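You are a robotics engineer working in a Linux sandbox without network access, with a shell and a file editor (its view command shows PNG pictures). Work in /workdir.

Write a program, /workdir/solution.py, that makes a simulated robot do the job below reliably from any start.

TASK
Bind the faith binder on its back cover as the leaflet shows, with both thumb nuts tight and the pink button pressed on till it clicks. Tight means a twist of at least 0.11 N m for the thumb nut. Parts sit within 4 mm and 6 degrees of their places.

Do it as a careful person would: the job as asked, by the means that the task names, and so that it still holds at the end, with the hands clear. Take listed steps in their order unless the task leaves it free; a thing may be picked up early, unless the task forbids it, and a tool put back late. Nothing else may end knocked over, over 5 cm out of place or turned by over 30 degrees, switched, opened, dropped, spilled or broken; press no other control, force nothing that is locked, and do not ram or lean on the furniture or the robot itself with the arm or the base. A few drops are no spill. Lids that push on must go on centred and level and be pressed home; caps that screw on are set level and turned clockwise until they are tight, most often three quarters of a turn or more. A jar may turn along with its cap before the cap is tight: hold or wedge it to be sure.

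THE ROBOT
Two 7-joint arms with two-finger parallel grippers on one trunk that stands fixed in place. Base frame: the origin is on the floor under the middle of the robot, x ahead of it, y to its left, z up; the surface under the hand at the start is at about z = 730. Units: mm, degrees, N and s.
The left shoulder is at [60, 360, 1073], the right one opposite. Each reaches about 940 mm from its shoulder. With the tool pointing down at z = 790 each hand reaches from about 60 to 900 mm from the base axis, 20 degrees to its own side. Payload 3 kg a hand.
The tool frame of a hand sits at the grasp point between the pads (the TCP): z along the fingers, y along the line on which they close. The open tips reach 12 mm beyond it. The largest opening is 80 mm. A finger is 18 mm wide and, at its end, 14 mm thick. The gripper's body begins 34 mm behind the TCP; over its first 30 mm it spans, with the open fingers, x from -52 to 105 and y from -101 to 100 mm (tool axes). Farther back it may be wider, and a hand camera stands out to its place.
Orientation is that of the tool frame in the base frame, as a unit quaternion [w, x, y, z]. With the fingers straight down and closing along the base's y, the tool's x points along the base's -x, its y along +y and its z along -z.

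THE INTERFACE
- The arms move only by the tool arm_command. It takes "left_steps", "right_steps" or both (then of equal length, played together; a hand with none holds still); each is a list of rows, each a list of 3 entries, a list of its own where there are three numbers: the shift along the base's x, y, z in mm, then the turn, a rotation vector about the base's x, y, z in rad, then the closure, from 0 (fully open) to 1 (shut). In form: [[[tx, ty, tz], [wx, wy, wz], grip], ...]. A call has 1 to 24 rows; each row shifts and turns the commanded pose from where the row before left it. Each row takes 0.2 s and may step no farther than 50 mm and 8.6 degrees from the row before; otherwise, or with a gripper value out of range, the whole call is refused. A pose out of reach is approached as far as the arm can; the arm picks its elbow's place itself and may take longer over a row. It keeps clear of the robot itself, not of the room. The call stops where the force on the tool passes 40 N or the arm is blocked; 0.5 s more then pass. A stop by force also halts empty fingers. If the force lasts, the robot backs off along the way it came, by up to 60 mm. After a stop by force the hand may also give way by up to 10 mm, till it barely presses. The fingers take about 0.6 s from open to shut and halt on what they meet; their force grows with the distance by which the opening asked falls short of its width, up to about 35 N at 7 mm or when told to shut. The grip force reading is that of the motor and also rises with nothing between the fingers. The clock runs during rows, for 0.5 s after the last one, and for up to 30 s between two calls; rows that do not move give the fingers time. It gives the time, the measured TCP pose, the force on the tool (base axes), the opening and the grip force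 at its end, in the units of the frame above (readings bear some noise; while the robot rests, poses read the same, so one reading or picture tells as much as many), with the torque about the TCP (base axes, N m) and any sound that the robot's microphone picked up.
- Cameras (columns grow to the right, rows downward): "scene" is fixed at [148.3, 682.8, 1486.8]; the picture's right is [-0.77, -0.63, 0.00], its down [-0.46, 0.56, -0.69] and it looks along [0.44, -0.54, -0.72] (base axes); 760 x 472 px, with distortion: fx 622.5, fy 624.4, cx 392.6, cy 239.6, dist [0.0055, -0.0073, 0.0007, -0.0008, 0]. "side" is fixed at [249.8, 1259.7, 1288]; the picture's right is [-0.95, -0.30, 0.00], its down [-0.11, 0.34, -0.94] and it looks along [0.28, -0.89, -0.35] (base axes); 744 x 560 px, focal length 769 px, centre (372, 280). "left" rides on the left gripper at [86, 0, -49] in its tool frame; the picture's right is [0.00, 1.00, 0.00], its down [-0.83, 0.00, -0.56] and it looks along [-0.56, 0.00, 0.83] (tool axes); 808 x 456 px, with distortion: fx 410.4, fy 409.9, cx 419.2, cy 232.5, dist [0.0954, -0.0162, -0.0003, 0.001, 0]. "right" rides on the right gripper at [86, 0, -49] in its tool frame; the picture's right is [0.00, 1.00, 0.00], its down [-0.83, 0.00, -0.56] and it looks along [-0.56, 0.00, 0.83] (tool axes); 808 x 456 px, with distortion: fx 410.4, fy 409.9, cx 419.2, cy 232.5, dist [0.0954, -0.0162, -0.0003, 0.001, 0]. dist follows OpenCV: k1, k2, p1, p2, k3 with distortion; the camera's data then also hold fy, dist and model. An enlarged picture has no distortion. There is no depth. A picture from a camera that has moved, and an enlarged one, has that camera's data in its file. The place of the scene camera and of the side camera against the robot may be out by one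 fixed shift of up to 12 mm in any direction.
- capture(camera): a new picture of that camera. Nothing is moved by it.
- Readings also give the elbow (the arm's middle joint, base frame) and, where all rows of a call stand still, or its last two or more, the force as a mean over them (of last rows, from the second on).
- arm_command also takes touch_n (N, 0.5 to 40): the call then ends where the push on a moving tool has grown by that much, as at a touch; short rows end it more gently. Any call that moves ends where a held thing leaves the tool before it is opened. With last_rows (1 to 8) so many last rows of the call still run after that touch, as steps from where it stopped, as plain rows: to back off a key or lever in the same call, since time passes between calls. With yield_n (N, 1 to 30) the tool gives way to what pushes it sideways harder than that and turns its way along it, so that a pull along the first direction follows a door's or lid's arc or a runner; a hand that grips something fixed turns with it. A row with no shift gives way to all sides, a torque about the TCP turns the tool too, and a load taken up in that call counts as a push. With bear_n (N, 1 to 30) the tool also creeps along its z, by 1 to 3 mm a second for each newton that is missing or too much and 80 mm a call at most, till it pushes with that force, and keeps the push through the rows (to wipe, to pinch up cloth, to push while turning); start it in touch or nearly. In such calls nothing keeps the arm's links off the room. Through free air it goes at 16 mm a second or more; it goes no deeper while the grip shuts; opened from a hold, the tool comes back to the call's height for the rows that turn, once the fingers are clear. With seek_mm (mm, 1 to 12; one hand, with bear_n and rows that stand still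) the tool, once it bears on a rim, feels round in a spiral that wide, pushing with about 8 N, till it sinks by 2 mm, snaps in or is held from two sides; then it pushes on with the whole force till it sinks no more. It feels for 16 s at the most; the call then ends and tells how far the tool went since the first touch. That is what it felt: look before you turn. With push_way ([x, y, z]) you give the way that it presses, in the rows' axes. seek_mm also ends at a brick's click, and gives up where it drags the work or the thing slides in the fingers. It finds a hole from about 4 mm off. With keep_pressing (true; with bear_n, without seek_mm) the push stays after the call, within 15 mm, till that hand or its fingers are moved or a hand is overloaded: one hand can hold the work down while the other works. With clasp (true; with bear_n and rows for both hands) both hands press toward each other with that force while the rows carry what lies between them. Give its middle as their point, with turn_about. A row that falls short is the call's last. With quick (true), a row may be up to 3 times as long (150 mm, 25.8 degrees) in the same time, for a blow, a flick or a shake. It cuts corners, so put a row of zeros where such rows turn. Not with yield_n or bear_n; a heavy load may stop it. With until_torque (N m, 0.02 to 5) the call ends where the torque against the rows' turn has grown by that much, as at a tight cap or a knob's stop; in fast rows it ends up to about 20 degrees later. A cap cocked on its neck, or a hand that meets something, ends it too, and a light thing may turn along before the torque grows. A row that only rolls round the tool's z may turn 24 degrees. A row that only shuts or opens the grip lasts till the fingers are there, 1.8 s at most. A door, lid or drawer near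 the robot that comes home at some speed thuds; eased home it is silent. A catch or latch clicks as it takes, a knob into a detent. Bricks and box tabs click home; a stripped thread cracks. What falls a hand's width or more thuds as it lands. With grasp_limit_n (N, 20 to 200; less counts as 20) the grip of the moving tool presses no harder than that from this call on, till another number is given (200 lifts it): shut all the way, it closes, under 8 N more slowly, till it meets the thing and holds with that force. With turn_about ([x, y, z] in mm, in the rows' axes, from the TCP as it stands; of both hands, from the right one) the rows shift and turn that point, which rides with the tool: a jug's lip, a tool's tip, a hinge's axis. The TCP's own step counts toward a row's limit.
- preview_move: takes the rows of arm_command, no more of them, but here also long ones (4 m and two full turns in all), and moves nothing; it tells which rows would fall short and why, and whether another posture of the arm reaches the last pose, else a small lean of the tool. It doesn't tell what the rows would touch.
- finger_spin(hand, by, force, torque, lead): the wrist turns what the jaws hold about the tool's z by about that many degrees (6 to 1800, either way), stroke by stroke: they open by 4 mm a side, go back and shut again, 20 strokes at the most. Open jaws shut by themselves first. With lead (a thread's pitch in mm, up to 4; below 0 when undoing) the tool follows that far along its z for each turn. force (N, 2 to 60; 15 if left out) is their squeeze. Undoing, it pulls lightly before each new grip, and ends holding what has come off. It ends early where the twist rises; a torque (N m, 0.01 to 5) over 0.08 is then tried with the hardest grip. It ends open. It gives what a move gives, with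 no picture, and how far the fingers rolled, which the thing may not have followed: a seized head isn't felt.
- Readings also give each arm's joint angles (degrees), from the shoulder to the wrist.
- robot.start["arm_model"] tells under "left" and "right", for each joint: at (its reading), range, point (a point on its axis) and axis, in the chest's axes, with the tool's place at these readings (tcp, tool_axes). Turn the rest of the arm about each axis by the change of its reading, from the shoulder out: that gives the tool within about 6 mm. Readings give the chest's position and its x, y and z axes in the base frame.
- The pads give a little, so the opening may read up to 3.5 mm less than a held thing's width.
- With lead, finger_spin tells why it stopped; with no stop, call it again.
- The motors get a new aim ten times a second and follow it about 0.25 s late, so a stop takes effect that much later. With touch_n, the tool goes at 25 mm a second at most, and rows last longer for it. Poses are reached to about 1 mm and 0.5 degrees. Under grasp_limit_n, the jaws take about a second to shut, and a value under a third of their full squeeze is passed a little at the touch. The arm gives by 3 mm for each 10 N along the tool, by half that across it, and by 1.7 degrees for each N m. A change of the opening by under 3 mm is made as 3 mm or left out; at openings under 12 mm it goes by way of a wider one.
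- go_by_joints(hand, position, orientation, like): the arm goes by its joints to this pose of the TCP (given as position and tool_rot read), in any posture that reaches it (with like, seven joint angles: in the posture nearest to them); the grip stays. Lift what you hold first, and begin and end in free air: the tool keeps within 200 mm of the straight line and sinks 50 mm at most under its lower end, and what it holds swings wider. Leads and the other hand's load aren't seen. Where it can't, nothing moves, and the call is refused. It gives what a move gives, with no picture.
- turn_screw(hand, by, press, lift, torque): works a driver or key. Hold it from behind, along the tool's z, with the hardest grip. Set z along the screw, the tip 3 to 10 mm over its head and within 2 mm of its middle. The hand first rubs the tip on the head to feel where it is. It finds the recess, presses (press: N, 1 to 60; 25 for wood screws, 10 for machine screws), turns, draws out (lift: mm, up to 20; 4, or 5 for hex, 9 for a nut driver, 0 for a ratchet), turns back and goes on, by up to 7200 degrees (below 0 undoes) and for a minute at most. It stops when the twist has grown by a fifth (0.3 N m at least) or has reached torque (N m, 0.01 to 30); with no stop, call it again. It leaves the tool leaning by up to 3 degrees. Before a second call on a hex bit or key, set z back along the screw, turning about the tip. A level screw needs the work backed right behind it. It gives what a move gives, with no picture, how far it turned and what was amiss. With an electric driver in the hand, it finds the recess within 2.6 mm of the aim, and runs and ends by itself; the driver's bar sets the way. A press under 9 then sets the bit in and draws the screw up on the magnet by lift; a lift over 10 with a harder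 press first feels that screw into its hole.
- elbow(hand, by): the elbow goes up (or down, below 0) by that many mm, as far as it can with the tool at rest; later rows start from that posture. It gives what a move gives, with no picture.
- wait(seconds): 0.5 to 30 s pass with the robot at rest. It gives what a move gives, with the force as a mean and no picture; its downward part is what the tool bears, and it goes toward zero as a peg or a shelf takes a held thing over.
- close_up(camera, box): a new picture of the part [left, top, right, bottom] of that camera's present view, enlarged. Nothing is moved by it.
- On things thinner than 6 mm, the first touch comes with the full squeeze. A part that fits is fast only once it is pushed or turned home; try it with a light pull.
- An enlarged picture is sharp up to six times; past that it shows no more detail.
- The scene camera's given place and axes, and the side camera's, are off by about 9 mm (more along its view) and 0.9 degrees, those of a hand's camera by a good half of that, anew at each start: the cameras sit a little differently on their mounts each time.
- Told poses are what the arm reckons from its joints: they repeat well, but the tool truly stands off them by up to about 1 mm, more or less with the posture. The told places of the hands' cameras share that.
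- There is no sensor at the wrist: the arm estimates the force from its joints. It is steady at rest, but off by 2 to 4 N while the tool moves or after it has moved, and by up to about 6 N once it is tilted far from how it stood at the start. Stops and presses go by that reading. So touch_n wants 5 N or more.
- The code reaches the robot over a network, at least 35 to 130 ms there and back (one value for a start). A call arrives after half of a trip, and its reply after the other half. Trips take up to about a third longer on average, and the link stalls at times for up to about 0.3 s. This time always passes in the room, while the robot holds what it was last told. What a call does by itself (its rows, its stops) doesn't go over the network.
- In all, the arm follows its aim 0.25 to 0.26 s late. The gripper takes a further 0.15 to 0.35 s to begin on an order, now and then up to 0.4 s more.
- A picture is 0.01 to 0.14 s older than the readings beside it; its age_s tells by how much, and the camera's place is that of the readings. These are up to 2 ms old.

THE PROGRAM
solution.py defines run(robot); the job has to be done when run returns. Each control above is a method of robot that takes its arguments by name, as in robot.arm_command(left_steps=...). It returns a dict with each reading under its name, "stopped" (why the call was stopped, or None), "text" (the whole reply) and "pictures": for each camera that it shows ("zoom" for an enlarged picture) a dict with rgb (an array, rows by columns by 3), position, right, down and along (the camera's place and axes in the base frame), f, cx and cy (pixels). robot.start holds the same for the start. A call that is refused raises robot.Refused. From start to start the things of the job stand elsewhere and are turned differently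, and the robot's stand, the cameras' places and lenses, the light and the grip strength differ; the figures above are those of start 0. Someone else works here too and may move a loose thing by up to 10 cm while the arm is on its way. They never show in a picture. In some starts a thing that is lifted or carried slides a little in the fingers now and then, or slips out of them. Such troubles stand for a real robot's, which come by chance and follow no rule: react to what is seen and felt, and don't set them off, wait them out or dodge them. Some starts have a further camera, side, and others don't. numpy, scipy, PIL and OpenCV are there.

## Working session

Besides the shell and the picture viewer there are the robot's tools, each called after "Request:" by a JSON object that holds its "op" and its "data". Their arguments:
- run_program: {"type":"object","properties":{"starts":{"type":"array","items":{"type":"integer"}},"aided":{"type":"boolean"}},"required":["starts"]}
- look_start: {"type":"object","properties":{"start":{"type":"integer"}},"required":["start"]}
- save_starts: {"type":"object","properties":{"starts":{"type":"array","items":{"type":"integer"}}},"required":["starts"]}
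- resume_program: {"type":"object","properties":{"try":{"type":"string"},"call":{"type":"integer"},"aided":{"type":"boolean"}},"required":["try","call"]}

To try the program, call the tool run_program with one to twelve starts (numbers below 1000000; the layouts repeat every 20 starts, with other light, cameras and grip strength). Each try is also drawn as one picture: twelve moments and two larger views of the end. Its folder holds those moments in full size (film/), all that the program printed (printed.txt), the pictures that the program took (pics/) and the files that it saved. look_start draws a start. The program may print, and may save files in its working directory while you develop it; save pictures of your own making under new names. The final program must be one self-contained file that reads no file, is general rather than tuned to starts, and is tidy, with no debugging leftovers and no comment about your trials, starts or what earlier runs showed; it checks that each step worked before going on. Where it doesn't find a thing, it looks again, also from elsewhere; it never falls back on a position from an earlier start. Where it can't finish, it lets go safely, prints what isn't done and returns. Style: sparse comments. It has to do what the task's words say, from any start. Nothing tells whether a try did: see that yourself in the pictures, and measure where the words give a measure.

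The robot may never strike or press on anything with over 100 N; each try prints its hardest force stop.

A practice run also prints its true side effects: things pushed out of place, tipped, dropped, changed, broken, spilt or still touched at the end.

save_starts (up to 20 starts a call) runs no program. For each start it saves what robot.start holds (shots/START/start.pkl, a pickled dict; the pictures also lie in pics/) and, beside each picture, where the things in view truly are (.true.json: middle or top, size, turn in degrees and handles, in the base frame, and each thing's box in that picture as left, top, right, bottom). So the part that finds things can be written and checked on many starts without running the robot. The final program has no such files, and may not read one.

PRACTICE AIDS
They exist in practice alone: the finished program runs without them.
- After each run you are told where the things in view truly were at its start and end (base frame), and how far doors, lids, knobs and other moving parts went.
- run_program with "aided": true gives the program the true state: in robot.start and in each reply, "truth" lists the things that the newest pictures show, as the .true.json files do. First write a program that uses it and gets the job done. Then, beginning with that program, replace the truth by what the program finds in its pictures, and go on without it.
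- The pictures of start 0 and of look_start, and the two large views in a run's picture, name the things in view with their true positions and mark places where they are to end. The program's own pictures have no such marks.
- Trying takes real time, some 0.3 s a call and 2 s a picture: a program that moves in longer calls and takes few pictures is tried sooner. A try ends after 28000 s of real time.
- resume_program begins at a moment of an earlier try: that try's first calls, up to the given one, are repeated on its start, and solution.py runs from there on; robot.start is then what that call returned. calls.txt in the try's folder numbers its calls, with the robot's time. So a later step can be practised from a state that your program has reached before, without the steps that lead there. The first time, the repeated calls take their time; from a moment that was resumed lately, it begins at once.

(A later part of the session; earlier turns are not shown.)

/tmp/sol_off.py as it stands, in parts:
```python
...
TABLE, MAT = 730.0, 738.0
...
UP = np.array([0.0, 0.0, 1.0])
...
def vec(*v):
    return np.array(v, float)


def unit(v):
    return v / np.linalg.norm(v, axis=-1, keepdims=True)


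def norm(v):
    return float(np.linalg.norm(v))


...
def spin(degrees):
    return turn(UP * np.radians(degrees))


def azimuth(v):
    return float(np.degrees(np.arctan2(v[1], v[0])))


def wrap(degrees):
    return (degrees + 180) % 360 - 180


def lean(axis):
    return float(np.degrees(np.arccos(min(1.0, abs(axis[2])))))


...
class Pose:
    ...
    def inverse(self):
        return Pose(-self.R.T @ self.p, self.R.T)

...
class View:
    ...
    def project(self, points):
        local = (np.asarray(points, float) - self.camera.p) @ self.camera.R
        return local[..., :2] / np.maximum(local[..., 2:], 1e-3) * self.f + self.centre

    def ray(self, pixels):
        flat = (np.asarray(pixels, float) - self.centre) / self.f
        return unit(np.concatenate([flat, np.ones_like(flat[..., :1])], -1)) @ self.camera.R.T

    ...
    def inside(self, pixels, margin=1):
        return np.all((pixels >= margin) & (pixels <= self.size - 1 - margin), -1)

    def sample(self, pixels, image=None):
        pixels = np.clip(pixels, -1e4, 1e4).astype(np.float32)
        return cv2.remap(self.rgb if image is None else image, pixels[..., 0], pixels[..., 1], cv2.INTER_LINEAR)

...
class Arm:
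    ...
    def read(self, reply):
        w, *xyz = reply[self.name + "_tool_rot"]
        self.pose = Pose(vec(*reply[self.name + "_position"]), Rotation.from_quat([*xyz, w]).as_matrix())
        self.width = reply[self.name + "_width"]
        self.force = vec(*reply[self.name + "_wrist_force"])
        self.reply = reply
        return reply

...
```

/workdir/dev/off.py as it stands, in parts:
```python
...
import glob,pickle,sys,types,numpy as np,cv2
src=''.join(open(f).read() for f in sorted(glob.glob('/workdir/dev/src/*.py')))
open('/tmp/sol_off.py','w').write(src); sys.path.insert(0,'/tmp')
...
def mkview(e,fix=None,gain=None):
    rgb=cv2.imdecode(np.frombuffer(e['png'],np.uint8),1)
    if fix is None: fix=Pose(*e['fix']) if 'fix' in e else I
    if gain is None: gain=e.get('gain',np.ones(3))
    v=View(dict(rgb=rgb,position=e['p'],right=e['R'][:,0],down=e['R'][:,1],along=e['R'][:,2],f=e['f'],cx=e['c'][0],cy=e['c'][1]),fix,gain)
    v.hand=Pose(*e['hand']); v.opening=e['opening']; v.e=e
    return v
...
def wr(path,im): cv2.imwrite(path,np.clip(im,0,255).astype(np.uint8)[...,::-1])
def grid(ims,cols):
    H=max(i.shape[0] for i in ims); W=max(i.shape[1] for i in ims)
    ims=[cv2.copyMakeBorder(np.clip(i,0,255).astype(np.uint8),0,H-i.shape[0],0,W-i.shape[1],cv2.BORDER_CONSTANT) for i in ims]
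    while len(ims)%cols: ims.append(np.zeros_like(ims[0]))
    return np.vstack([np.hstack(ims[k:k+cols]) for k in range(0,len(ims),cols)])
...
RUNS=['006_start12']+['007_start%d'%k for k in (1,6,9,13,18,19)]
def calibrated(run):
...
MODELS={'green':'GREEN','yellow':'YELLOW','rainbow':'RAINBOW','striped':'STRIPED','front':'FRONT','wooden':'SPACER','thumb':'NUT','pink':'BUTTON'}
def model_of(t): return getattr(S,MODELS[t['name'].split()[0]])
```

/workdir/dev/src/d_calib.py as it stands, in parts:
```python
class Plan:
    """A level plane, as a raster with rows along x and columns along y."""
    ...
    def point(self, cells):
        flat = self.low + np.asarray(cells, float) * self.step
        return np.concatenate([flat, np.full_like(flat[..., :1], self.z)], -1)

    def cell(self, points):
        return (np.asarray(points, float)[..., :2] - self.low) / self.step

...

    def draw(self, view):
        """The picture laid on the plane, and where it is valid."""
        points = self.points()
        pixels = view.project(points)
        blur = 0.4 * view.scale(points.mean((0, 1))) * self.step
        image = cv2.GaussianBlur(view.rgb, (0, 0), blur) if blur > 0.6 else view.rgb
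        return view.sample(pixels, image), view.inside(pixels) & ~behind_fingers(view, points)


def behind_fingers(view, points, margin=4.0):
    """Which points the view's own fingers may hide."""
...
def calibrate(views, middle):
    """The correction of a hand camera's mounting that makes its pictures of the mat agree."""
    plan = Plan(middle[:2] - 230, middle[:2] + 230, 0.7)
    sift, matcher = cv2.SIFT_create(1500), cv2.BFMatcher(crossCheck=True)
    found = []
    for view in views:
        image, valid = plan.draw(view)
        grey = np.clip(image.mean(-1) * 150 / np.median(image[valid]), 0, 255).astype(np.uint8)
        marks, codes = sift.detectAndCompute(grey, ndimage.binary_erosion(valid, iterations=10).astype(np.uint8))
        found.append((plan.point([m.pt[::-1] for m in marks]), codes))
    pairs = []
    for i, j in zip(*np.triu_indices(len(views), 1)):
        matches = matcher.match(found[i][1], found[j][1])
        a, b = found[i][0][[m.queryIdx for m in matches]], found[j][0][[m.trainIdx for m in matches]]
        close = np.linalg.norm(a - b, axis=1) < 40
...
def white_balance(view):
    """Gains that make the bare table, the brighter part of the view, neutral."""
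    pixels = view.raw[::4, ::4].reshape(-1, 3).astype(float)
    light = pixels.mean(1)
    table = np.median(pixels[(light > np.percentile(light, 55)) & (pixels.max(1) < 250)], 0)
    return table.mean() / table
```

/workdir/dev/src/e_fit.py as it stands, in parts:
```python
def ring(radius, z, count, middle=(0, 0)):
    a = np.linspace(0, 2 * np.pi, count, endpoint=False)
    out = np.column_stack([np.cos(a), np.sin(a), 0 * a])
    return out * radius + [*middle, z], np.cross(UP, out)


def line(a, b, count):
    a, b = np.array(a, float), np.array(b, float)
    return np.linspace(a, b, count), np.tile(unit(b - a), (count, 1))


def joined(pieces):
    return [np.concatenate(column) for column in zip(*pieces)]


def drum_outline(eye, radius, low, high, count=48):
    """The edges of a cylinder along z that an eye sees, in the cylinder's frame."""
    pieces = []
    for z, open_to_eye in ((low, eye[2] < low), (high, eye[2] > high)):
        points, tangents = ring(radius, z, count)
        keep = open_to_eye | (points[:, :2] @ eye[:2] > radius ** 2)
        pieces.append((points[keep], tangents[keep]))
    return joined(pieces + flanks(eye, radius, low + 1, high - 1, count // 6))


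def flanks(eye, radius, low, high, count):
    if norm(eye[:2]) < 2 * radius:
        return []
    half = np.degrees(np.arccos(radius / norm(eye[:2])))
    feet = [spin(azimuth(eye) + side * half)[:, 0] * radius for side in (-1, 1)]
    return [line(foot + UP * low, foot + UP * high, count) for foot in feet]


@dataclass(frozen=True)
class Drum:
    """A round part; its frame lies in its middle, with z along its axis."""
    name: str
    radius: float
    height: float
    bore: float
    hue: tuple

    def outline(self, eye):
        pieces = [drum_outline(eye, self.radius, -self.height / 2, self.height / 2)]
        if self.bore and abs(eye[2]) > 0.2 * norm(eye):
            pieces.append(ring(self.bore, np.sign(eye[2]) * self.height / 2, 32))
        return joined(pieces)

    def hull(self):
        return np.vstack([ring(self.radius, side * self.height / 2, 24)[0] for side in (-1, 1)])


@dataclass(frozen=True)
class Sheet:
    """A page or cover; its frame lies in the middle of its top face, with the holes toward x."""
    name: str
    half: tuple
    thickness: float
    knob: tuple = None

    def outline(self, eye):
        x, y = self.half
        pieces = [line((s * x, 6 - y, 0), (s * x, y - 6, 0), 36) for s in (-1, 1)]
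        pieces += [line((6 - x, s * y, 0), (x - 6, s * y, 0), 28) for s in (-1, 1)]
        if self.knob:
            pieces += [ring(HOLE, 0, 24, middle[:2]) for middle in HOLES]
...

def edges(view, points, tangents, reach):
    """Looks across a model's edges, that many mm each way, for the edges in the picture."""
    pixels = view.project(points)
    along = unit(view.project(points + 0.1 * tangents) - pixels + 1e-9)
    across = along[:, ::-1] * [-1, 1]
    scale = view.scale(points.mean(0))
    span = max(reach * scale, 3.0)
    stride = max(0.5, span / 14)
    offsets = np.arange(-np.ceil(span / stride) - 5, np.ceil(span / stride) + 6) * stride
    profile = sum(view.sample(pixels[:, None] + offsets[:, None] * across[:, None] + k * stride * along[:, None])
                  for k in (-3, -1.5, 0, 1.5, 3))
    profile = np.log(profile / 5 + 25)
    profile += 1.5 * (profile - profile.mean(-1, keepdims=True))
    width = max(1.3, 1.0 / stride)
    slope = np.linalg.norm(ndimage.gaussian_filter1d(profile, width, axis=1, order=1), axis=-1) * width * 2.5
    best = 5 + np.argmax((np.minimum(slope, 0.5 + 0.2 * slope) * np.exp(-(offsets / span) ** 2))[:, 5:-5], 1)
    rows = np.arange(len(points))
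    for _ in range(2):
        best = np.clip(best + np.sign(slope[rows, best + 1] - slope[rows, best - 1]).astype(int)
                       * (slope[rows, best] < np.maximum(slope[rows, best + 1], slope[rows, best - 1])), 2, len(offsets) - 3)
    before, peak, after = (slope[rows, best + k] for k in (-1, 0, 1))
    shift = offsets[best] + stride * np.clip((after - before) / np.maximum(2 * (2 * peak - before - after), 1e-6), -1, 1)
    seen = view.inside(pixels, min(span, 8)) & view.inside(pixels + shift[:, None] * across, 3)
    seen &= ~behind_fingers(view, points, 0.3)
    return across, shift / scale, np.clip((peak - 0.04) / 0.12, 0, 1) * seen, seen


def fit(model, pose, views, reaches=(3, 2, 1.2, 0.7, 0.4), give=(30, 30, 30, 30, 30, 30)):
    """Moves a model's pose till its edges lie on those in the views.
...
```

View /tmp/a.png

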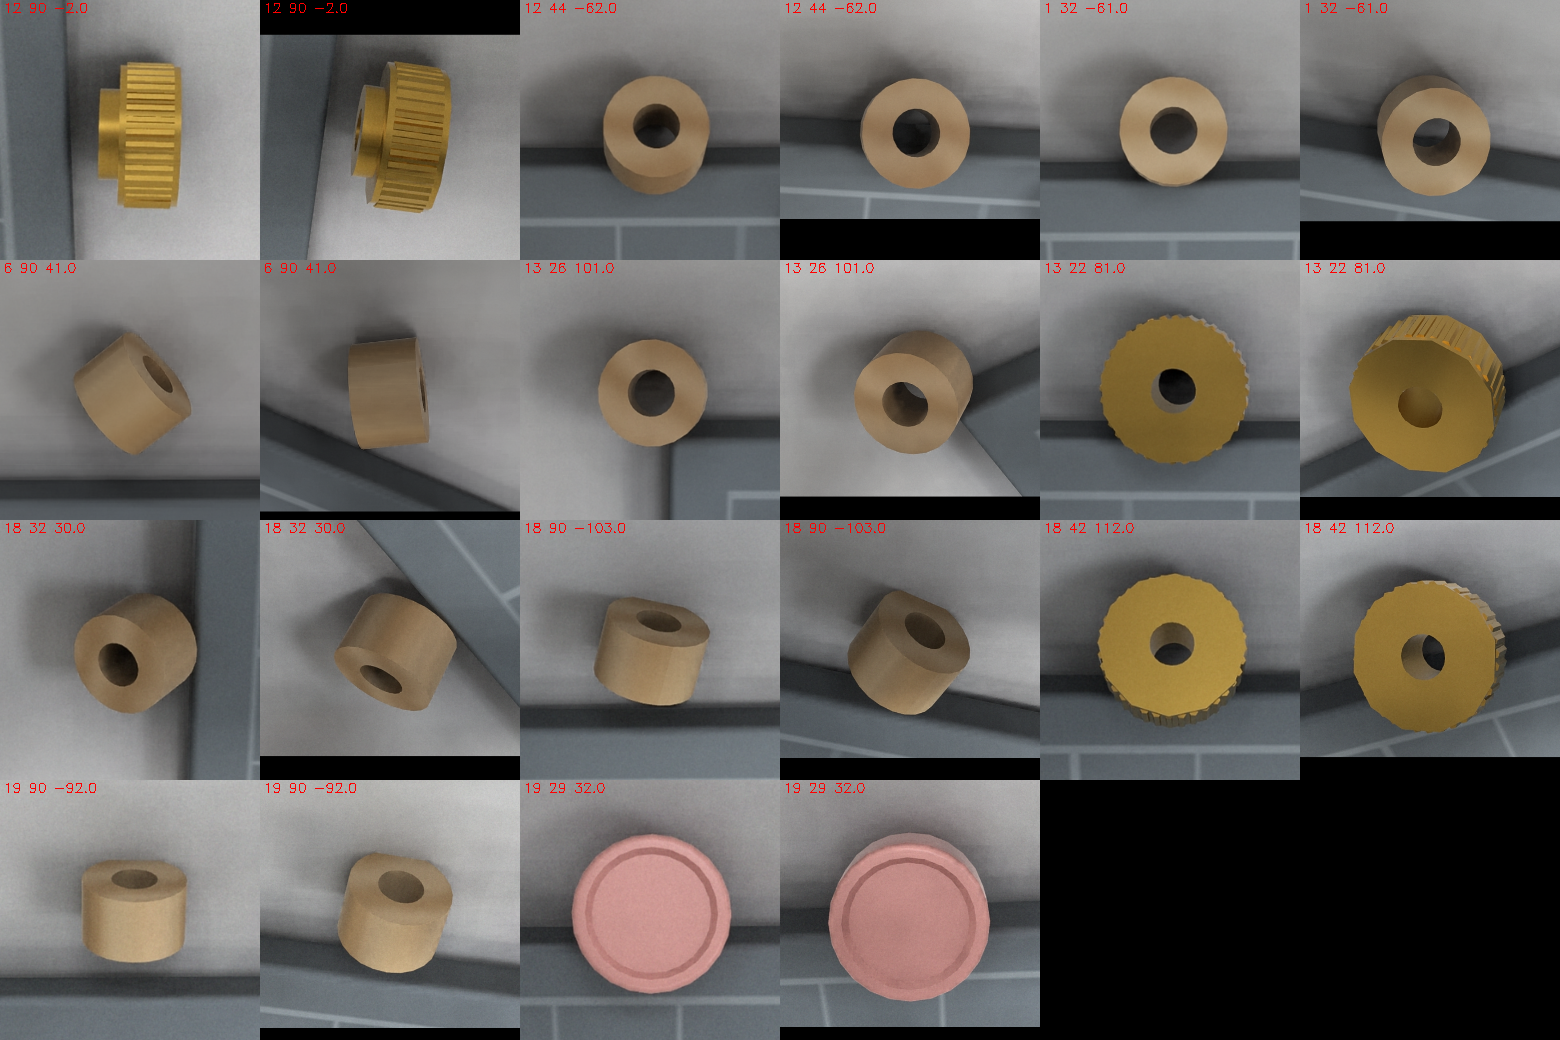

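```bash
cd /workdir
sed -i 's/return table.mean() \/ table/return 190 \/ table/; s/Gains that make the bare table, the brighter part of the view, neutral./Gains that make the bare table, the brighter part of the view, a neutral light grey./' dev/src/d_calib.py
cat > /tmp/t.py <<'EOF'
import sys; sys.path.insert(0,'/workdir/dev')
from off import *
from collections import defaultdict
P={'GREEN':dict(green=(20,0,0),black=(-15,0,10)),'YELLOW':dict(yellow=(20,0,0),flower=(-15,0,10)),'RAINBOW':dict(band=(0,45,0),white=(25,0,0),arc=(-15,-3,10)),
'STRIPED':dict(pink=(0,-58,0),pale=(25,-25,0),orange=(25,12,0),blue=(0,45,0),heart=(-15,-3,10)),'FRONT':dict(teal=(25,40,0),plaque=(-11,-12,10))}
acc=defaultdict(list)
def feat(c):
    l=np.log(c+12); return [l[0]-l[1],l[2]-l[1],l.mean()]
for run in RUNS:
    D=calibrated(run)
    for e in D['log']:
        if e['tag'] not in('far','near','cal0','cal1','cal2','cal3'): continue
        v=mkview(e)
        def put(k,c,r=5):
            pts=c+np.stack([*np.meshgrid(np.linspace(-r,r,7),np.linspace(-r,r,7)),np.zeros((7,7))],-1)
            q=v.project(pts)
            if v.inside(q).all() and not behind_fingers(v,pts).any(): acc[k].append(feat(v.sample(q).mean((0,1))))
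        for t in D['truth']:
            n=MODELS[t['name'].split()[0]]
            if n in P:
                p=Pose(vec(*t['centre'])-[0,0,3],spin(t['yaw']+180))
                for k,c in P[n].items(): put(k,p(c),7)
            elif not t['tilt']:
                for d in ((5.6,0),(0,5.6)): put(n,vec(*t['centre'])+[*d,t['size'][2]/2],.5)
        y=[t for t in D['truth'] if t['name'].startswith(('yellow','striped')) and t['yaw']==-90]
        if y:
            b=vec(*y[0]['centre'])+[-87,-168 if y[0]['name'][0]=='y' else 168,0]; b[2]=742
            put('back',b+[0,-10,0]); put('mat',b+[130,0,-4]); put('jig',b+[-83,-58,0],1); put('table',b+[-250,-100,-12])
for k,a in acc.items():
    a=np.array(a); print(f'{k:8s}',len(a),' '.join(str(np.round(np.percentile(a[:,i],[3,50,97]),2)) for i in range(3)))
EOF
python3 /tmp/t.py
```

```text
yellow   34 [0.17 0.18 0.19] [-0.72 -0.68 -0.58] [4.95 5.09 5.15]
flower   36 [-0.01  0.    0.01] [-0.04 -0.02 -0.01] [5.32 5.45 5.52]
band     22 [-0.25 -0.24 -0.23] [-0.07 -0.07 -0.06] [5.01 5.15 5.22]
white    15 [-0.01 -0.01  0.01] [-0.01  0.01  0.03] [5.34 5.43 5.5 ]
arc      18 [0.11 0.13 0.15] [-0.16 -0.14 -0.12] [5.08 5.17 5.24]
back     56 [-0.45 -0.42 -0.38] [0.05 0.06 0.06] [4.84 4.99 5.11]
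mat      40 [-0.07 -0.06 -0.05] [0.03 0.04 0.05] [4.79 4.89 4.98]
jig      58 [-0.27 -0.06  0.13] [-0.23 -0.08  0.02] [4.6  4.86 5.15]
SPACER   494 [0.1  0.14 0.18] [-0.29 -0.22 -0.15] [4.83 5.11 5.31]
teal     23 [-0.44 -0.43 -0.39] [0.05 0.06 0.07] [4.8  4.88 4.96]
plaque   19 [-0.    0.01  0.01] [-0.03 -0.02 -0.01] [5.24 5.32 5.41]
NUT      134 [-0.    0.19  0.22] [-0.71 -0.65 -0.19] [4.6  4.96 5.51]
table    19 [-0.01  0.    0.01] [-0.01  0.    0.01] [5.22 5.32 5.46]
BUTTON   68 [0.23 0.29 0.31] [-0.05 -0.03 -0.02] [5.   5.21 5.32]
green    16 [-0.26 -0.25 -0.23] [-0.07 -0.07 -0.06] [4.95 5.07 5.15]
black    11 [-0.01  0.01  0.02] [-0.    0.    0.02] [3.99 4.09 4.25]
pink     36 [0.18 0.22 0.24] [-0.05 -0.04 -0.03] [5.22 5.32 5.39]
pale     39 [0.01 0.04 0.05] [-0.05 -0.03 -0.02] [5.3  5.43 5.5 ]
orange   39 [0.07 0.1  0.11] [-0.21 -0.17 -0.12] [5.13 5.34 5.42]
blue     41 [-0.06 -0.05 -0.04] [-0.04 -0.02 -0.01] [5.13 5.36 5.47]
heart    37 [0.53 0.57 0.59] [-0.05 -0.04 -0.03] [4.63 4.94 5.04]
```

```bash
cd /workdir; python3 - <<'EOF'
s=open('dev/src/e_fit.py').read()
a=s.index('def drum_outline'); b=s.index('def edges(')
new='''def flanks(eye, radius, low, high, count):
    if norm(eye[:2]) < 0.2 * norm(eye):
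        return []
    half = np.degrees(np.arccos(radius / norm(eye[:2])))
    feet = [spin(azimuth(eye) + side * half)[:, 0] * radius for side in (-1, 1)]
    return [line(foot + UP * low, foot + UP * high, count) for foot in feet]


def cylinder(eye, radius, low, high):
    """The edges of a cylinder along z that an eye sees."""
    pieces = flanks(eye, radius, low + 0.5, high - 0.5, int(high - low))
    for z, open_to_eye in ((low, eye[2] < low), (high, eye[2] > high)):
        points, tangents = ring(radius, z, 48)
        keep = open_to_eye | (points[:, :2] @ eye[:2] > radius ** 2)
        pieces.append((points[keep], tangents[keep]))
    return joined(pieces)


@dataclass(frozen=True)
class Drum:
    """A round part. Its frame lies in its middle, with z along its axis."""
    name: str
    colour: str
    radius: float
    height: float
    rings: tuple
    collar: tuple = (0, 0)
    either_way: bool = False

    def outline(self, eye):
        high = self.height / 2
        shoulder = self.collar[1] - high
        pieces = [cylinder(eye, self.radius, shoulder, high)]
        if self.collar[1]:
            points, tangents = cylinder(eye, self.collar[0], -high, shoulder)
            crossing = points + (eye - points) * (shoulder - points[:, 2:]) / (eye[2] - points[:, 2:])
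            keep = (eye[2] < shoulder) | (np.linalg.norm(crossing[:, :2], axis=1) > self.radius)
            pieces.append((points[keep], tangents[keep]))
        if abs(eye[2]) > 0.2 * norm(eye):
            pieces.append(ring(self.rings[int(eye[2] < 0)], np.sign(eye[2]) * high, 32))
        return joined(pieces)

    def hull(self):
        high = self.height / 2
        rims = (self.radius, high), (self.radius, self.collar[1] - high), (self.collar[0] or self.radius, -high)
        return np.vstack([ring(radius, z, 24)[0] for radius, z in rims])

    def tilt(self, pose):
        return lean(pose.R[:, 2]) if self.either_way or pose.R[2, 2] > 0 else 180 - lean(pose.R[:, 2])


@dataclass(frozen=True)
class Pin:
    """The chamfered end of a post or stud. Its frame lies in the middle of its top."""
    radius: float
    chamfer: float
    length: float

    def outline(self, eye):
        rim, tangents = ring(self.radius, -self.chamfer, 40)
        top = ring(self.radius - self.chamfer, 0, 40)[0]
        facing = unit(rim * [1, 1, 0]) @ unit(eye)
        slope = facing + unit(eye)[2]
        side, end = (facing < 0) & (slope > 0), slope <= 0
        return joined([(rim[side], tangents[side]), (top[end], tangents[end])]
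                      + flanks(eye, self.radius, -self.length, -self.chamfer, 12))


@dataclass(frozen=True)
class Sheet:
    """A page or cover. Its frame lies in the middle of its top face, with x toward the holes.

    patches are (colour, weight, x range, y range), the first one its main colour; knob is the box of its ornament.
    """
    name: str
    half: tuple
    thickness: float
    patches: tuple = ()
    knob: tuple = ()

    @property
    def holes(self):
        return np.array([[self.half[0] - 12, side * POST_GAP / 2, 0] for side in (-1, 1)])

    def outline(self, eye):
        x, y = self.half
        pieces = [line((s * x, 6 - y, 0), (s * x, y - 6, 0), 36) for s in (-1, 1)]
        pieces += [line((6 - x, s * y, 0), (x - 6, s * y, 0), 28) for s in (-1, 1)]
        if self.knob:
            pieces += [ring(HOLE, 0, 24, middle[:2]) for middle in self.holes]
        return joined(pieces)

    def hull(self):
        x, y = self.half
        return block((-x, x), (-y, y), (-self.thickness, -self.thickness), 12)


def block(xs, ys, zs, step):
    """A lattice of points that fills a box."""
    axes = [np.linspace(low, high, 1 + int(np.ceil((high - low) / step))) for low, high in (xs, ys, zs)]
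    return np.stack(np.meshgrid(*axes), -1).reshape(-1, 3)


'''
open('dev/src/e_fit.py','w').write(s[:a]+new+s[b:])
EOF
cat > dev/src/f_parts.py <<'EOF'


HOLE, POST_GAP, KNOB = 4.0, 80.0, 10.0
POST_HEIGHT = 68.0

# Colours as log(red / green), log(blue / green) and log brightness, and the spread of their hue and brightness.
COLOURS = {
    "mat": (-0.06, 0.04, 4.85, 0.045, 0.45), "table": (0.0, 0.0, 5.25, 0.06, 0.6),
    "white": (0.0, -0.01, 5.42, 0.06, 0.25), "black": (0.0, 0.0, 4.1, 0.15, 0.45),
    "teal": (-0.43, 0.06, 4.92, 0.12, 0.5), "mint": (-0.245, -0.07, 5.1, 0.08, 0.4),
    "yellow": (0.18, -0.68, 5.09, 0.2, 0.4), "arc": (0.13, -0.14, 5.17, 0.14, 0.4),
    "pink": (0.22, -0.04, 5.3, 0.08, 0.4), "red": (0.57, -0.04, 4.94, 0.2, 0.5),
    "orange": (0.1, -0.17, 5.32, 0.12, 0.4), "wood": (0.15, -0.23, 4.95, 0.12, 0.9),
    "brass": (0.17, -0.62, 4.9, 0.26, 1.2), "rose": (0.29, -0.03, 5.1, 0.12, 0.8),
}

SPACER = Drum("spacer", "wood", 8.0, 10.0, (3.5, 3.5), either_way=True)
NUT = Drum("thumb nut", "brass", 10.9, 12.0, (3.2, 3.2), (7.0, 3.0))
BUTTON = Drum("button", "rose", 12.0, 10.0, (9.4, 3.0))
POST, STUD = Pin(3.0, 1.2, 10.0), Pin(2.5, 0.5, 4.0)
STUD_TOP = vec(-12, 42, 5)

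PAGE, COVER = (57, 74), (60, 78)
GREEN = Sheet("green page", PAGE, 3.0, (("mint", 2, (-57, 57), (-74, 74)), ("black", 1, (-22, -8), (-6, 6))),
              ((-38, 8), (-17, 17)))
YELLOW = Sheet("yellow page", PAGE, 3.0, (("yellow", 2, (-57, 57), (-74, 74)), ("white", 1, (-26, -4), (-11, 11))),
               ((-35, 5), (-18.5, 18.5)))
RAINBOW = Sheet("rainbow page", PAGE, 3.0, (("mint", 2, (-52, 52), (21, 69)), ("arc", 1, (-26, -4), (-6, 4)),
                                            ("white", 1, (12, 52), (-69, 16))), ((-37, 7), (-11, 11)))
STRIPED = Sheet("striped page", PAGE, 3.0, (("pink", 2, (-52, 52), (-69, -44)), ("red", 1, (-25, -5), (-10, 4)),
                                            ("orange", 1, (12, 50), (-2, 27))), ((-36, 6), (-18.5, 20)))
FRONT = Sheet("front cover", COVER, 4.0, (("teal", 2, (-60, 60), (-78, 78)), ("white", 1, (-32, 8), (-25, 1))),
              ((-39, 15), (-31, 7)))
BACK = Sheet("back cover", COVER, 4.0, (("teal", 2, (-60, 60), (-78, 78)),) + tuple(
    ("wood", 0.25, xs, ys) for xs in ((-64, -44), (44, 64)) for ys in ((-85, -81), (81, 85))))
CUTTING_MAT = Sheet("mat", (400, 162), MAT - TABLE)
PAGES = GREEN, YELLOW, RAINBOW, STRIPED
EOF
cat > dev/src/g_bench.py <<'EOF'


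def hues(rgb):
    red, green, blue = np.moveaxis(np.log(rgb + 12), -1, 0)
    return np.stack([red - green, blue - green, (red + green + blue) / 3], -1)


def likeness(hue, colour):
    *mean, spread, shade = COLOURS[colour]
    off = (hue - np.float32(mean)) / np.float32([spread, spread, shade])
    return np.exp(-np.sum(off ** 2, -1) ** 1.5)


def within(points, xs, ys, margin=0.0):
    return ((points[..., 0] > xs[0] - margin) & (points[..., 0] < xs[1] + margin)
            & (points[..., 1] > ys[0] - margin) & (points[..., 1] < ys[1] + margin))


def span(half):
    return (-half[0], half[0]), (-half[1], half[1])


def disc(radius):
    cells = np.arange(-int(radius), int(radius) + 1)
    return (np.hypot(*np.meshgrid(cells, cells)) <= radius).astype(np.uint8)


def pattern(sheet):
    """Points on and around a sheet, with the colours that they should or should not have."""
    out = []
    for colour, weight, xs, ys in sheet.patches:
        points = block((xs[0] + 1, xs[1] - 1), (ys[0] + 1, ys[1] - 1), (0, 0), 9)
        out.append((colour, weight, points))
    colour, weight, xs, ys = sheet.patches[0]
    if sheet.knob:
        out[0] = colour, weight, out[0][2][~within(out[0][2], *sheet.knob, 2)]
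    around = block((xs[0] - 4, xs[1] + 4), (ys[0] - 4, ys[1] + 4), (0, 0), 9)
    return out + [(colour, -1, around[~within(around, xs, ys, 3)])]


class Bench:
    """What the hand cameras have seen of the table, from above."""

    def __init__(self):
        self.plan = Plan((190, -720), (1100, 760), 1.5)
        self.points = self.plan.points()
        self.hue = np.zeros(self.plan.shape + (3,), np.float32) + np.float32(COLOURS["table"][:3])
        self.grade = np.zeros(self.plan.shape, np.float32)
        self.mat = self.binder = None
        self.sheets, self.stack = {}, [BACK]

    def window(self, points, margin):
        cells = self.plan.cell(points).reshape(-1, 2)
        pad = margin / self.plan.step
        low = np.clip(cells.min(0) - pad, 0, np.array(self.plan.shape) - 2).astype(int)
        high = np.clip(cells.max(0) + pad + 1, low + 2, self.plan.shape).astype(int)
        return np.s_[low[0]:high[0], low[1]:high[1]]

    def add(self, views):
        """Lays new pictures over the old ones, each where it looks down best."""
        self.grade = np.minimum(self.grade, 0.3)
        for view in views:
            rays = view.ray(block((0, view.size[0]), (0, view.size[1]), (0, 0), 200)[:, :2])
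            drop = view.camera.p[2] - MAT
            part = self.window(view.camera.p + rays * drop / np.maximum(-rays[:, 2:], 0.3), 5)
            points = self.points[part]
            image, valid = self.plan.draw(view, points)
            distance = np.linalg.norm(points - view.camera.p, axis=-1)
            grade = valid * (drop / distance) ** 2 * np.minimum(1.5, (450 / distance) ** 0.5)
            better = grade > self.grade[part]
            self.hue[part][better], self.grade[part][better] = hues(image)[better], grade[better]

    def erase(self, model, pose):
        part = self.window(pose(model.hull()), 14)
        half = model.half if isinstance(model, Sheet) else (model.radius,) * 2
        local = pose.inverse()(self.points[part]) if isinstance(model, Sheet) else self.points[part] - pose.p
        self.hue[part][within(local, *span(half), 9)] = COLOURS["table"][:3]
        self.sheets.pop(model, None)

    def at(self, raster, points):
        cells = np.clip(np.rint(self.plan.cell(points)).astype(int), 0, np.array(self.plan.shape) - 1)
        return raster[cells[..., 0], cells[..., 1]]

    def surface(self, point):
        return MAT if within(self.mat.inverse()(point), *span(CUTTING_MAT.half)) else TABLE

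    def find_mat(self):
        mask = (cv2.blur(likeness(self.hue, "mat"), (7, 7)) > 0.55).astype(np.uint8)
        labels, count = ndimage.label(cv2.morphologyEx(mask, cv2.MORPH_OPEN, disc(3)))
        areas = np.bincount(labels.ravel())[1:]
        if not count or areas.max() * self.plan.step ** 2 < 40000:
            return None
        cells = np.argwhere(np.isin(labels, 1 + np.flatnonzero(areas > areas.max() / 5)))
        middle, (a, b), angle = cv2.minAreaRect(cells.astype(np.float32))
        yaw = 90 + wrap(2 * (angle + (90 if b > a else 0) - 90)) / 2
        return Pose(self.plan.point(middle), spin(yaw))

    def find_sheet(self, sheet):
        """The level pose at which a sheet's colours match best, and how well."""
        marks = pattern(sheet)
        rasters = {colour: likeness(cv2.blur(self.hue, (3, 3)), colour) for colour, _, _ in marks}
        if self.binder is not None and sheet is not BACK:
            rasters[marks[0][0]] *= ~self.behind_mat(self.points)
            if self.stack[-1].patches[0][0] == marks[0][0]:
                rasters[marks[0][0]] *= 1 - 0.5 * within(self.binder.inverse()(self.points), *span(COVER))
        total = sum(weight for _, weight, _ in marks if weight > 0)
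        centre = marks[0][2].mean(0)

        def best(spots, yaws):
            scores = [sum(weight * self.at(rasters[colour], spots[:, None] + (points - centre) @ spin(yaw).T).mean(1)
                          for colour, weight, points in marks) / total for yaw in yaws]
            yaw, spot = np.unravel_index(np.argmax(scores), np.shape(scores))
            return spots[spot], yaws[yaw], np.max(scores)

        spots = self.points[::4, ::4][cv2.blur(rasters[marks[0][0]], (13, 13))[::4, ::4] > 0.35]
        if not len(spots):
            return None, 0.0
        spot, yaw, _ = best(spots, np.arange(0, 360, 7.5))
        spot, yaw, score = best(spot + block((-6, 6), (-6, 6), (0, 0), 1.5), yaw + np.arange(-7.5, 8, 1.5))
        return Pose(spot - spin(yaw) @ centre + UP * sheet.thickness, spin(yaw)), score

    def behind_mat(self, points):
        """Where the leaflet stands."""
        return within(self.mat.inverse()(points), (-225, 225), (-1000, -CUTTING_MAT.half[1] - 4))

    def find_drums(self):
        """Places that have the colour and size of a small part: (how well, model, place)."""
        step = self.plan.step
        barred = self.behind_mat(self.points) | (self.grade == 0)
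        local = self.binder.inverse()(self.points)
        barred |= within(local, *span(COVER), 11) & (np.abs(local[..., 0]) > 32) & (np.abs(local[..., 1]) > 50)
        for hole in BACK.holes:
            barred |= np.linalg.norm(local - hole, axis=-1) < 13
        printed = within(local, *span(COVER), 8)
        for sheet, pose in [*self.sheets.items(), (self.stack[-1], self.binder)]:
            part = self.window(pose(sheet.hull()), 6)
            local = pose.inverse()(self.points[part])
            printed[part] |= within(local, *span(sheet.half), 1)
            if sheet.knob:
                barred[part] |= within(local, *sheet.knob, 7)
        found = []
        for drum in (SPACER, NUT, BUTTON):
            like = likeness(self.hue, drum.colour)
            if drum is NUT:
                like = np.maximum(like, (self.hue[..., 1] < -0.08) & (self.hue[..., 2] > 5.4) & ~printed)
            inner, gap, outer = (disc(r / step) for r in (drum.radius - 0.5, drum.radius + 6, drum.radius + 11))
            outer = outer - np.pad(gap, (len(outer) - len(gap)) // 2)
            mean = lambda kernel: cv2.filter2D(like.astype(np.float32), -1, kernel / kernel.sum())
            score = (mean(inner) - 1.6 * mean(outer)) * ~barred
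            peaks = (score == cv2.dilate(score, disc(drum.radius / step))) & (score > 0.25)
            found += [(s * (0.4 if on else 1), drum, p) for s, p, on in zip(score[peaks], self.points[peaks], printed[peaks])]
        kept = []
        for item in sorted(found, key=lambda item: -item[0] * item[1].radius):
            if all(norm(item[2] - other[2]) > 0.75 * (item[1].radius + other[1].radius) for other in kept):
                kept.append(item)
        return kept
EOF
python3 - <<'EOF'
s=open('/workdir/dev/src/d_calib.py').read()
s=s.replace('''    def draw(self, view):
        """The picture laid on the plane, and where it is valid."""
        points = self.points()
''','''    def draw(self, view, points):
        """The picture at some of the plane's points, and where it is valid."""
''').replace("plan.draw(view)","plan.draw(view, plan.points())")
open('/workdir/dev/src/d_calib.py','w').write(s)
EOF
cat > /tmp/t.py <<'EOF'
import sys; sys.path.insert(0,'/workdir/dev')
from off import *
import time
ims=[]
for run in RUNS:
    D=calibrated(run); B=Bench(); t0=time.time()
    V=[mkview(e) for e in D['log'] if e['tag'] in('far','near','cal0','cal1','cal2','cal3')]
    B.add(V); t1=time.time()
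    m=B.find_mat(); B.mat,sc=fit(CUTTING_MAT,m,V,(8,5,3,2,1),(20,20,.3,.1,.1,5))
    b,s=B.find_sheet(BACK); B.binder,sc2=fit(BACK,b,V,(5,3,2,1),(20,20,1,.2,.2,5))
    print(run,'mat',np.round(m.p),np.round(B.mat.p,1),round(azimuth(B.mat.R[:,0]),1),round(sc,2),'back',np.round(b.p),round(s,2),np.round(B.binder.p,1),round(azimuth(B.binder.R[:,0]),1),round(sc2,2))
    o=''
    for t in D['truth']:
        md=model_of(t)
        if isinstance(md,Sheet):
            p,s=B.find_sheet(md); B.sheets[md]=p
            o+=f" {md.name[:5]} {s:.2f} {norm((p.p-t['centre'])[:2]):.1f}mm {wrap(azimuth(p.R[:,0])-t['yaw']-180):.0f}deg"
    print(o); t2=time.time()
    o=''
    for s,d,p in B.find_drums():
        t=min(D['truth'],key=lambda t:norm((p-t['centre'])[:2])); dist=norm((p-t['centre'])[:2])
        o+=f" {d.name[0]}{s:.2f}/{dist:.0f}"+('' if model_of(t) is d and dist<8 else f"!!{t['name'][:6]}{np.round(p[:2])}")
    print(o,'|',round(t1-t0,1),round(t2-t1,1),round(time.time()-t2,1))
    h=B.hue; g=h[...,2]-(h[...,0]+h[...,1])/3
    ims.append(cv2.resize(np.exp(np.stack([g+h[...,0],g,g+h[...,1]],-1))[::-1,::-1]-12,None,fx=.8,fy=.8,interpolation=cv2.INTER_AREA))
wr('/tmp/a.png',grid(ims[:4],2))
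EOF
python3 /tmp/t.py
```

```text
006_start12 mat [655. -19. 738.] [656.6 -19.3 737.7] 89.9 0.47 back [636. -20. 742.] 0.91 [636.2 -19.2 741.6] 89.9 0.76
 green 0.80 4.3mm 0deg yello 0.80 3.2mm -2deg rainb 0.69 5.6mm -1deg strip 0.84 0.5mm 2deg front 0.83 3.6mm 2deg
 b0.89/1 t0.70/2 t0.66/4 s0.87/3 s0.85/2 s0.85/1 s0.84/4 s0.80/2 s0.79/2 s0.75/0 s0.71/0 s0.39/36!!thumb [547.  22.] b0.23/70!!stripe[ 786. -225.] s0.33/125!!stripe[726. -62.] b0.22/72!!stripe[ 787. -147.] s0.31/121!!wooden[ 541. -543.] s0.29/122!!yellow[726.  28.] t0.20/78!!yellow[664. 104.] t0.20/80!!yellow[792. 196.] s0.27/132!!wooden[ 655. -538.] s0.26/126!!wooden[ 640. -540.] s0.26/129!!wooden[ 666. -526.] s0.25/181!!wooden[ 604. -609.] s0.25/113!!wooden[ 630. -531.] s0.25/108!!wooden[ 532. -525.] t0.18/76!!yellow[667. 196.] t0.18/82!!yellow[793. 102.] b0.12/59!!stripe[ 786. -180.] t0.10/47!!yellow[724. 104.] t0.10/48!!yellow[740. 104.] s0.14/59!!yellow[676. 120.] s0.14/62!!yellow[780. 117.] s0.14/50!!yellow[684. 174.] s0.11/60!!yellow[782. 174.] | 1.0 3.3 0.3
007_start1 mat [654.  29. 738.] [656.3  29.4 737.7] 90.1 0.55 back [636.  34. 742.] 0.92 [635.   30.1 741.9] 90.1 0.85
 green 0.83 3.3mm 2deg yello 0.82 3.5mm 2deg rainb 0.72 5.1mm 2deg strip 0.77 2.3mm 2deg front 0.84 5.5mm 0deg
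 b1.00/2 t0.94/3 t0.89/1 s0.84/1 s0.83/3 s0.83/1 s0.82/1 s0.81/2 s0.80/0 s0.79/1 s0.77/5 s0.37/127!!yellow[724.  74.] s0.35/113!!stripe[726. -14.] b0.21/67!!stripe[668. -76.] b0.20/68!!stripe[744. -64.] t0.21/79!!yellow[664. 153.] s0.29/173!!wooden[ 546. -496.] s0.28/179!!green [ 640. -490.] t0.20/78!!yellow[790. 246.] s0.26/153!!green [ 666. -477.] s0.26/73!!wooden[546. -12.] s0.26/168!!wooden[ 566. -486.] s0.25/249!!wooden[ 602. -560.] t0.18/82!!yellow[793. 152.] t0.18/76!!yellow[667. 246.] b0.14/59!!stripe[715. -68.] s0.16/59!!yellow[676. 170.] t0.11/49!!yellow[740. 153.] s0.14/51!!yellow[682. 224.] s0.11/62!!yellow[780. 166.] s0.10/43!!stripe[ 672. -135.] | 1.0 3.8 0.3
007_start6 mat [754.  80. 738.] [755.5  80.6 737.8] 89.7 0.46 back [736.  81. 742.] 0.9 [735.5  80.2 741.1] 89.9 0.79
 green 0.80 5.3mm 0deg yello 0.76 3.7mm 4deg rainb 0.70 1.6mm -2deg strip 0.72 4.5mm 3deg front 0.64 5.8mm 3deg
 b0.97/3 t0.87/1 t0.79/2 s0.84/2 s0.81/2 s0.81/2 s0.79/2 s0.77/1 s0.76/4 s0.76/1 s0.74/4 s0.35/121!!stripe[824.  34.] s0.30/92!!stripe[799.   9.] s0.27/200!!wooden[ 748. -438.] s0.27/215!!wooden[ 698. -506.] t0.20/79!!yellow[764. 202.] s0.27/95!!thumb [676. 152.] s0.26/222!!wooden[ 714. -504.] s0.26/134!!wooden[ 648. -442.] t0.19/77!!yellow[888. 297.] s0.26/139!!wooden[ 660. -441.] s0.26/104!!stripe[824.  16.] t0.19/73!!yellow[768. 292.] s0.25/188!!green [ 768. -414.] s0.25/132!!wooden[ 672. -423.] b0.13/68!!stripe[830. -26.] t0.14/80!!yellow[892. 204.] s0.19/60!!yellow[882. 276.] s0.17/51!!yellow[782. 274.] t0.11/48!!yellow[826. 202.] t0.11/50!!yellow[842. 202.] s0.11/40!!stripe[754. -87.] | 1.1 3.8 0.3
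007_start9 mat [654.  30. 738.] [655.6  30.  738.1] 90.0 0.54 back [636.  33. 742.] 0.92 [634.4  29.9 742.1] 90.2 0.8
 green 0.74 5.2mm 5deg yello 0.79 3.5mm 2deg rainb 0.70 3.5mm -1deg strip 0.80 0.7mm -2deg front 0.70 4.3mm 1deg
 b0.94/2 t0.93/1 t0.91/7 s0.85/1 s0.82/1 s0.82/0 s0.81/1 s0.81/0 s0.79/2 s0.77/1 s0.69/1 s0.39/123!!stripe[724. -14.] b0.23/70!!stripe[786. -98.] s0.33/127!!yellow[724.  74.] b0.22/69!!stripe[ 784. -176.] s0.31/118!!wooden[ 552. -496.] s0.29/144!!pink c[ 643. -490.] s0.29/105!!stripe[724. -32.] s0.28/42!!wooden[546. -12.] s0.28/109!!wooden[ 568. -484.] t0.21/79!!yellow[664. 153.] t0.20/78!!yellow[790. 246.] s0.27/191!!wooden[ 601. -560.] s0.27/94!!wooden[ 570. -468.] s0.26/136!!pink c[ 667. -471.] s0.26/188!!wooden[ 620. -548.] t0.19/82!!yellow[793. 152.] s0.26/113!!pink c[ 626. -464.] t0.18/77!!yellow[666. 246.] b0.14/59!!stripe[ 786. -146.] s0.14/59!!yellow[676. 170.] s0.10/51!!yellow[682. 224.] s0.10/46!!stripe[727. -90.] | 1.1 3.8 0.3
007_start13 mat [654. -20. 738.] [655.7 -20.7 737.9] 90.0 0.47 back [634. -23. 742.] 0.9 [634.2 -19.6 742.2] 89.9 0.74
 green 0.81 3.5mm 2deg yello 0.80 1.4mm -2deg rainb 0.74 4.7mm 0deg strip 0.77 1.6mm 2deg front 0.77 2.6mm -0deg
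 b0.98/2 t0.93/3 t0.79/2 s0.89/2 s0.83/0 s0.83/1 s0.83/2 s0.82/1 s0.81/1 s0.81/3 s0.80/9!!wooden[514. -10.] s0.36/125!!stripe[724. -62.] b0.24/72!!stripe[ 786. -144.] b0.23/69!!stripe[ 786. -224.] s0.31/142!!wooden[ 556. -546.] s0.30/222!!wooden[ 604. -610.] t0.21/78!!yellow[757.  90.] s0.28/139!!wooden[ 568. -536.] s0.28/193!!wooden[ 648. -542.] t0.20/79!!yellow[662. 214.] s0.27/129!!yellow[724.  24.] s0.26/179!!green [ 666. -528.] s0.26/46!!wooden[544.  21.] s0.26/202!!wooden[ 584. -598.] s0.26/126!!wooden[ 570. -518.] t0.18/75!!yellow[756. 212.] t0.17/79!!yellow[662.  88.] t0.14/140!!yellow[712.  12.] b0.11/59!!stripe[ 786. -192.] s0.16/60!!yellow[734.  98.] s0.14/61!!yellow[678. 100.] s0.14/59!!yellow[679. 202.] s0.13/50!!yellow[733. 196.] s0.12/45!!stripe[ 721. -141.] | 1.5 4.7 0.4
007_start18 mat [705. -19. 738.] [706.6 -19.5 737.4] 90.1 0.56 back [688. -20. 742.] 0.9 [685.5 -19.3 741.5] 90.1 0.82
 green 0.78 2.3mm 4deg yello 0.79 4.1mm -2deg rainb 0.67 3.6mm 1deg strip 0.84 0.2mm -0deg front 0.78 4.8mm 1deg
 b0.96/2 t0.90/5 t0.76/0 s0.84/0 s0.79/3 s0.78/3 s0.78/2 s0.78/0 s0.78/2 s0.77/1 s0.76/0 t0.37/132!!yellow[786.  18.] s0.42/113!!yellow[775.  38.] b0.23/68!!stripe[ 745. -268.] b0.22/69!!stripe[ 818. -248.] s0.30/125!!stripe[775. -80.] s0.29/120!!wooden[ 697. -542.] s0.28/143!!stripe[775. -62.] t0.20/78!!yellow[715. 104.] s0.28/111!!wooden[ 718. -520.] s0.27/129!!wooden[ 601. -546.] s0.27/180!!wooden[ 655. -609.] t0.20/80!!yellow[842. 196.] s0.26/111!!wooden[ 619. -534.] s0.25/166!!wooden[ 673. -594.] t0.18/75!!yellow[718. 196.] t0.15/82!!yellow[844. 102.] t0.13/47!!yellow[782. 104.] t0.13/60!!thumb [673.  18.] b0.11/57!!stripe[ 772. -261.] s0.15/63!!yellow[830. 117.] t0.11/56!!yellow[811. 105.] s0.13/58!!yellow[727. 120.] s0.11/49!!yellow[734. 174.] s0.10/61!!yellow[834.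 174.] | 1.2 3.6 0.3
007_start19 mat [704. -20. 738.] [704.  -20.1 737.7] 90.2 0.41 back [686. -17. 742.] 0.9 [684.5 -19.4 741.2] 90.1 0.82
 green 0.79 4.9mm 1deg yello 0.79 1.6mm 4deg rainb 0.71 5.0mm -2deg strip 0.85 2.1mm 2deg front 0.69 6.4mm 1deg
 b0.98/0 t0.91/3 t0.88/2 s0.86/1 s0.83/1 s0.83/3 s0.82/1 s0.81/2 s0.80/1 s0.78/1 s0.75/1 t0.37/132!!yellow[782.  18.] s0.35/114!!yellow[774.  36.] b0.22/70!!stripe[ 836. -224.] b0.20/71!!stripe[ 835. -146.] t0.21/78!!yellow[840. 196.] s0.28/154!!wooden[ 694. -540.] t0.20/79!!yellow[714. 104.] s0.27/161!!wooden[ 708. -538.] s0.27/132!!wooden[ 601. -546.] s0.27/159!!wooden[ 718. -526.] s0.26/195!!wooden[ 673. -597.] s0.26/201!!wooden[ 654. -609.] s0.25/125!!stripe[775. -62.] t0.18/75!!yellow[716. 195.] t0.17/80!!yellow[841. 102.] t0.13/47!!yellow[778. 104.] t0.12/132!!thumb [672.  20.] s0.16/60!!yellow[828. 117.] b0.10/60!!stripe[ 836. -182.] t0.11/56!!yellow[810. 105.] s0.15/60!!yellow[726. 118.] s0.14/49!!yellow[733. 172.] s0.13/61!!yellow[832. 176.] s0.12/47!!stripe[ 778. -140.] | 1.4 3.8 0.3
```

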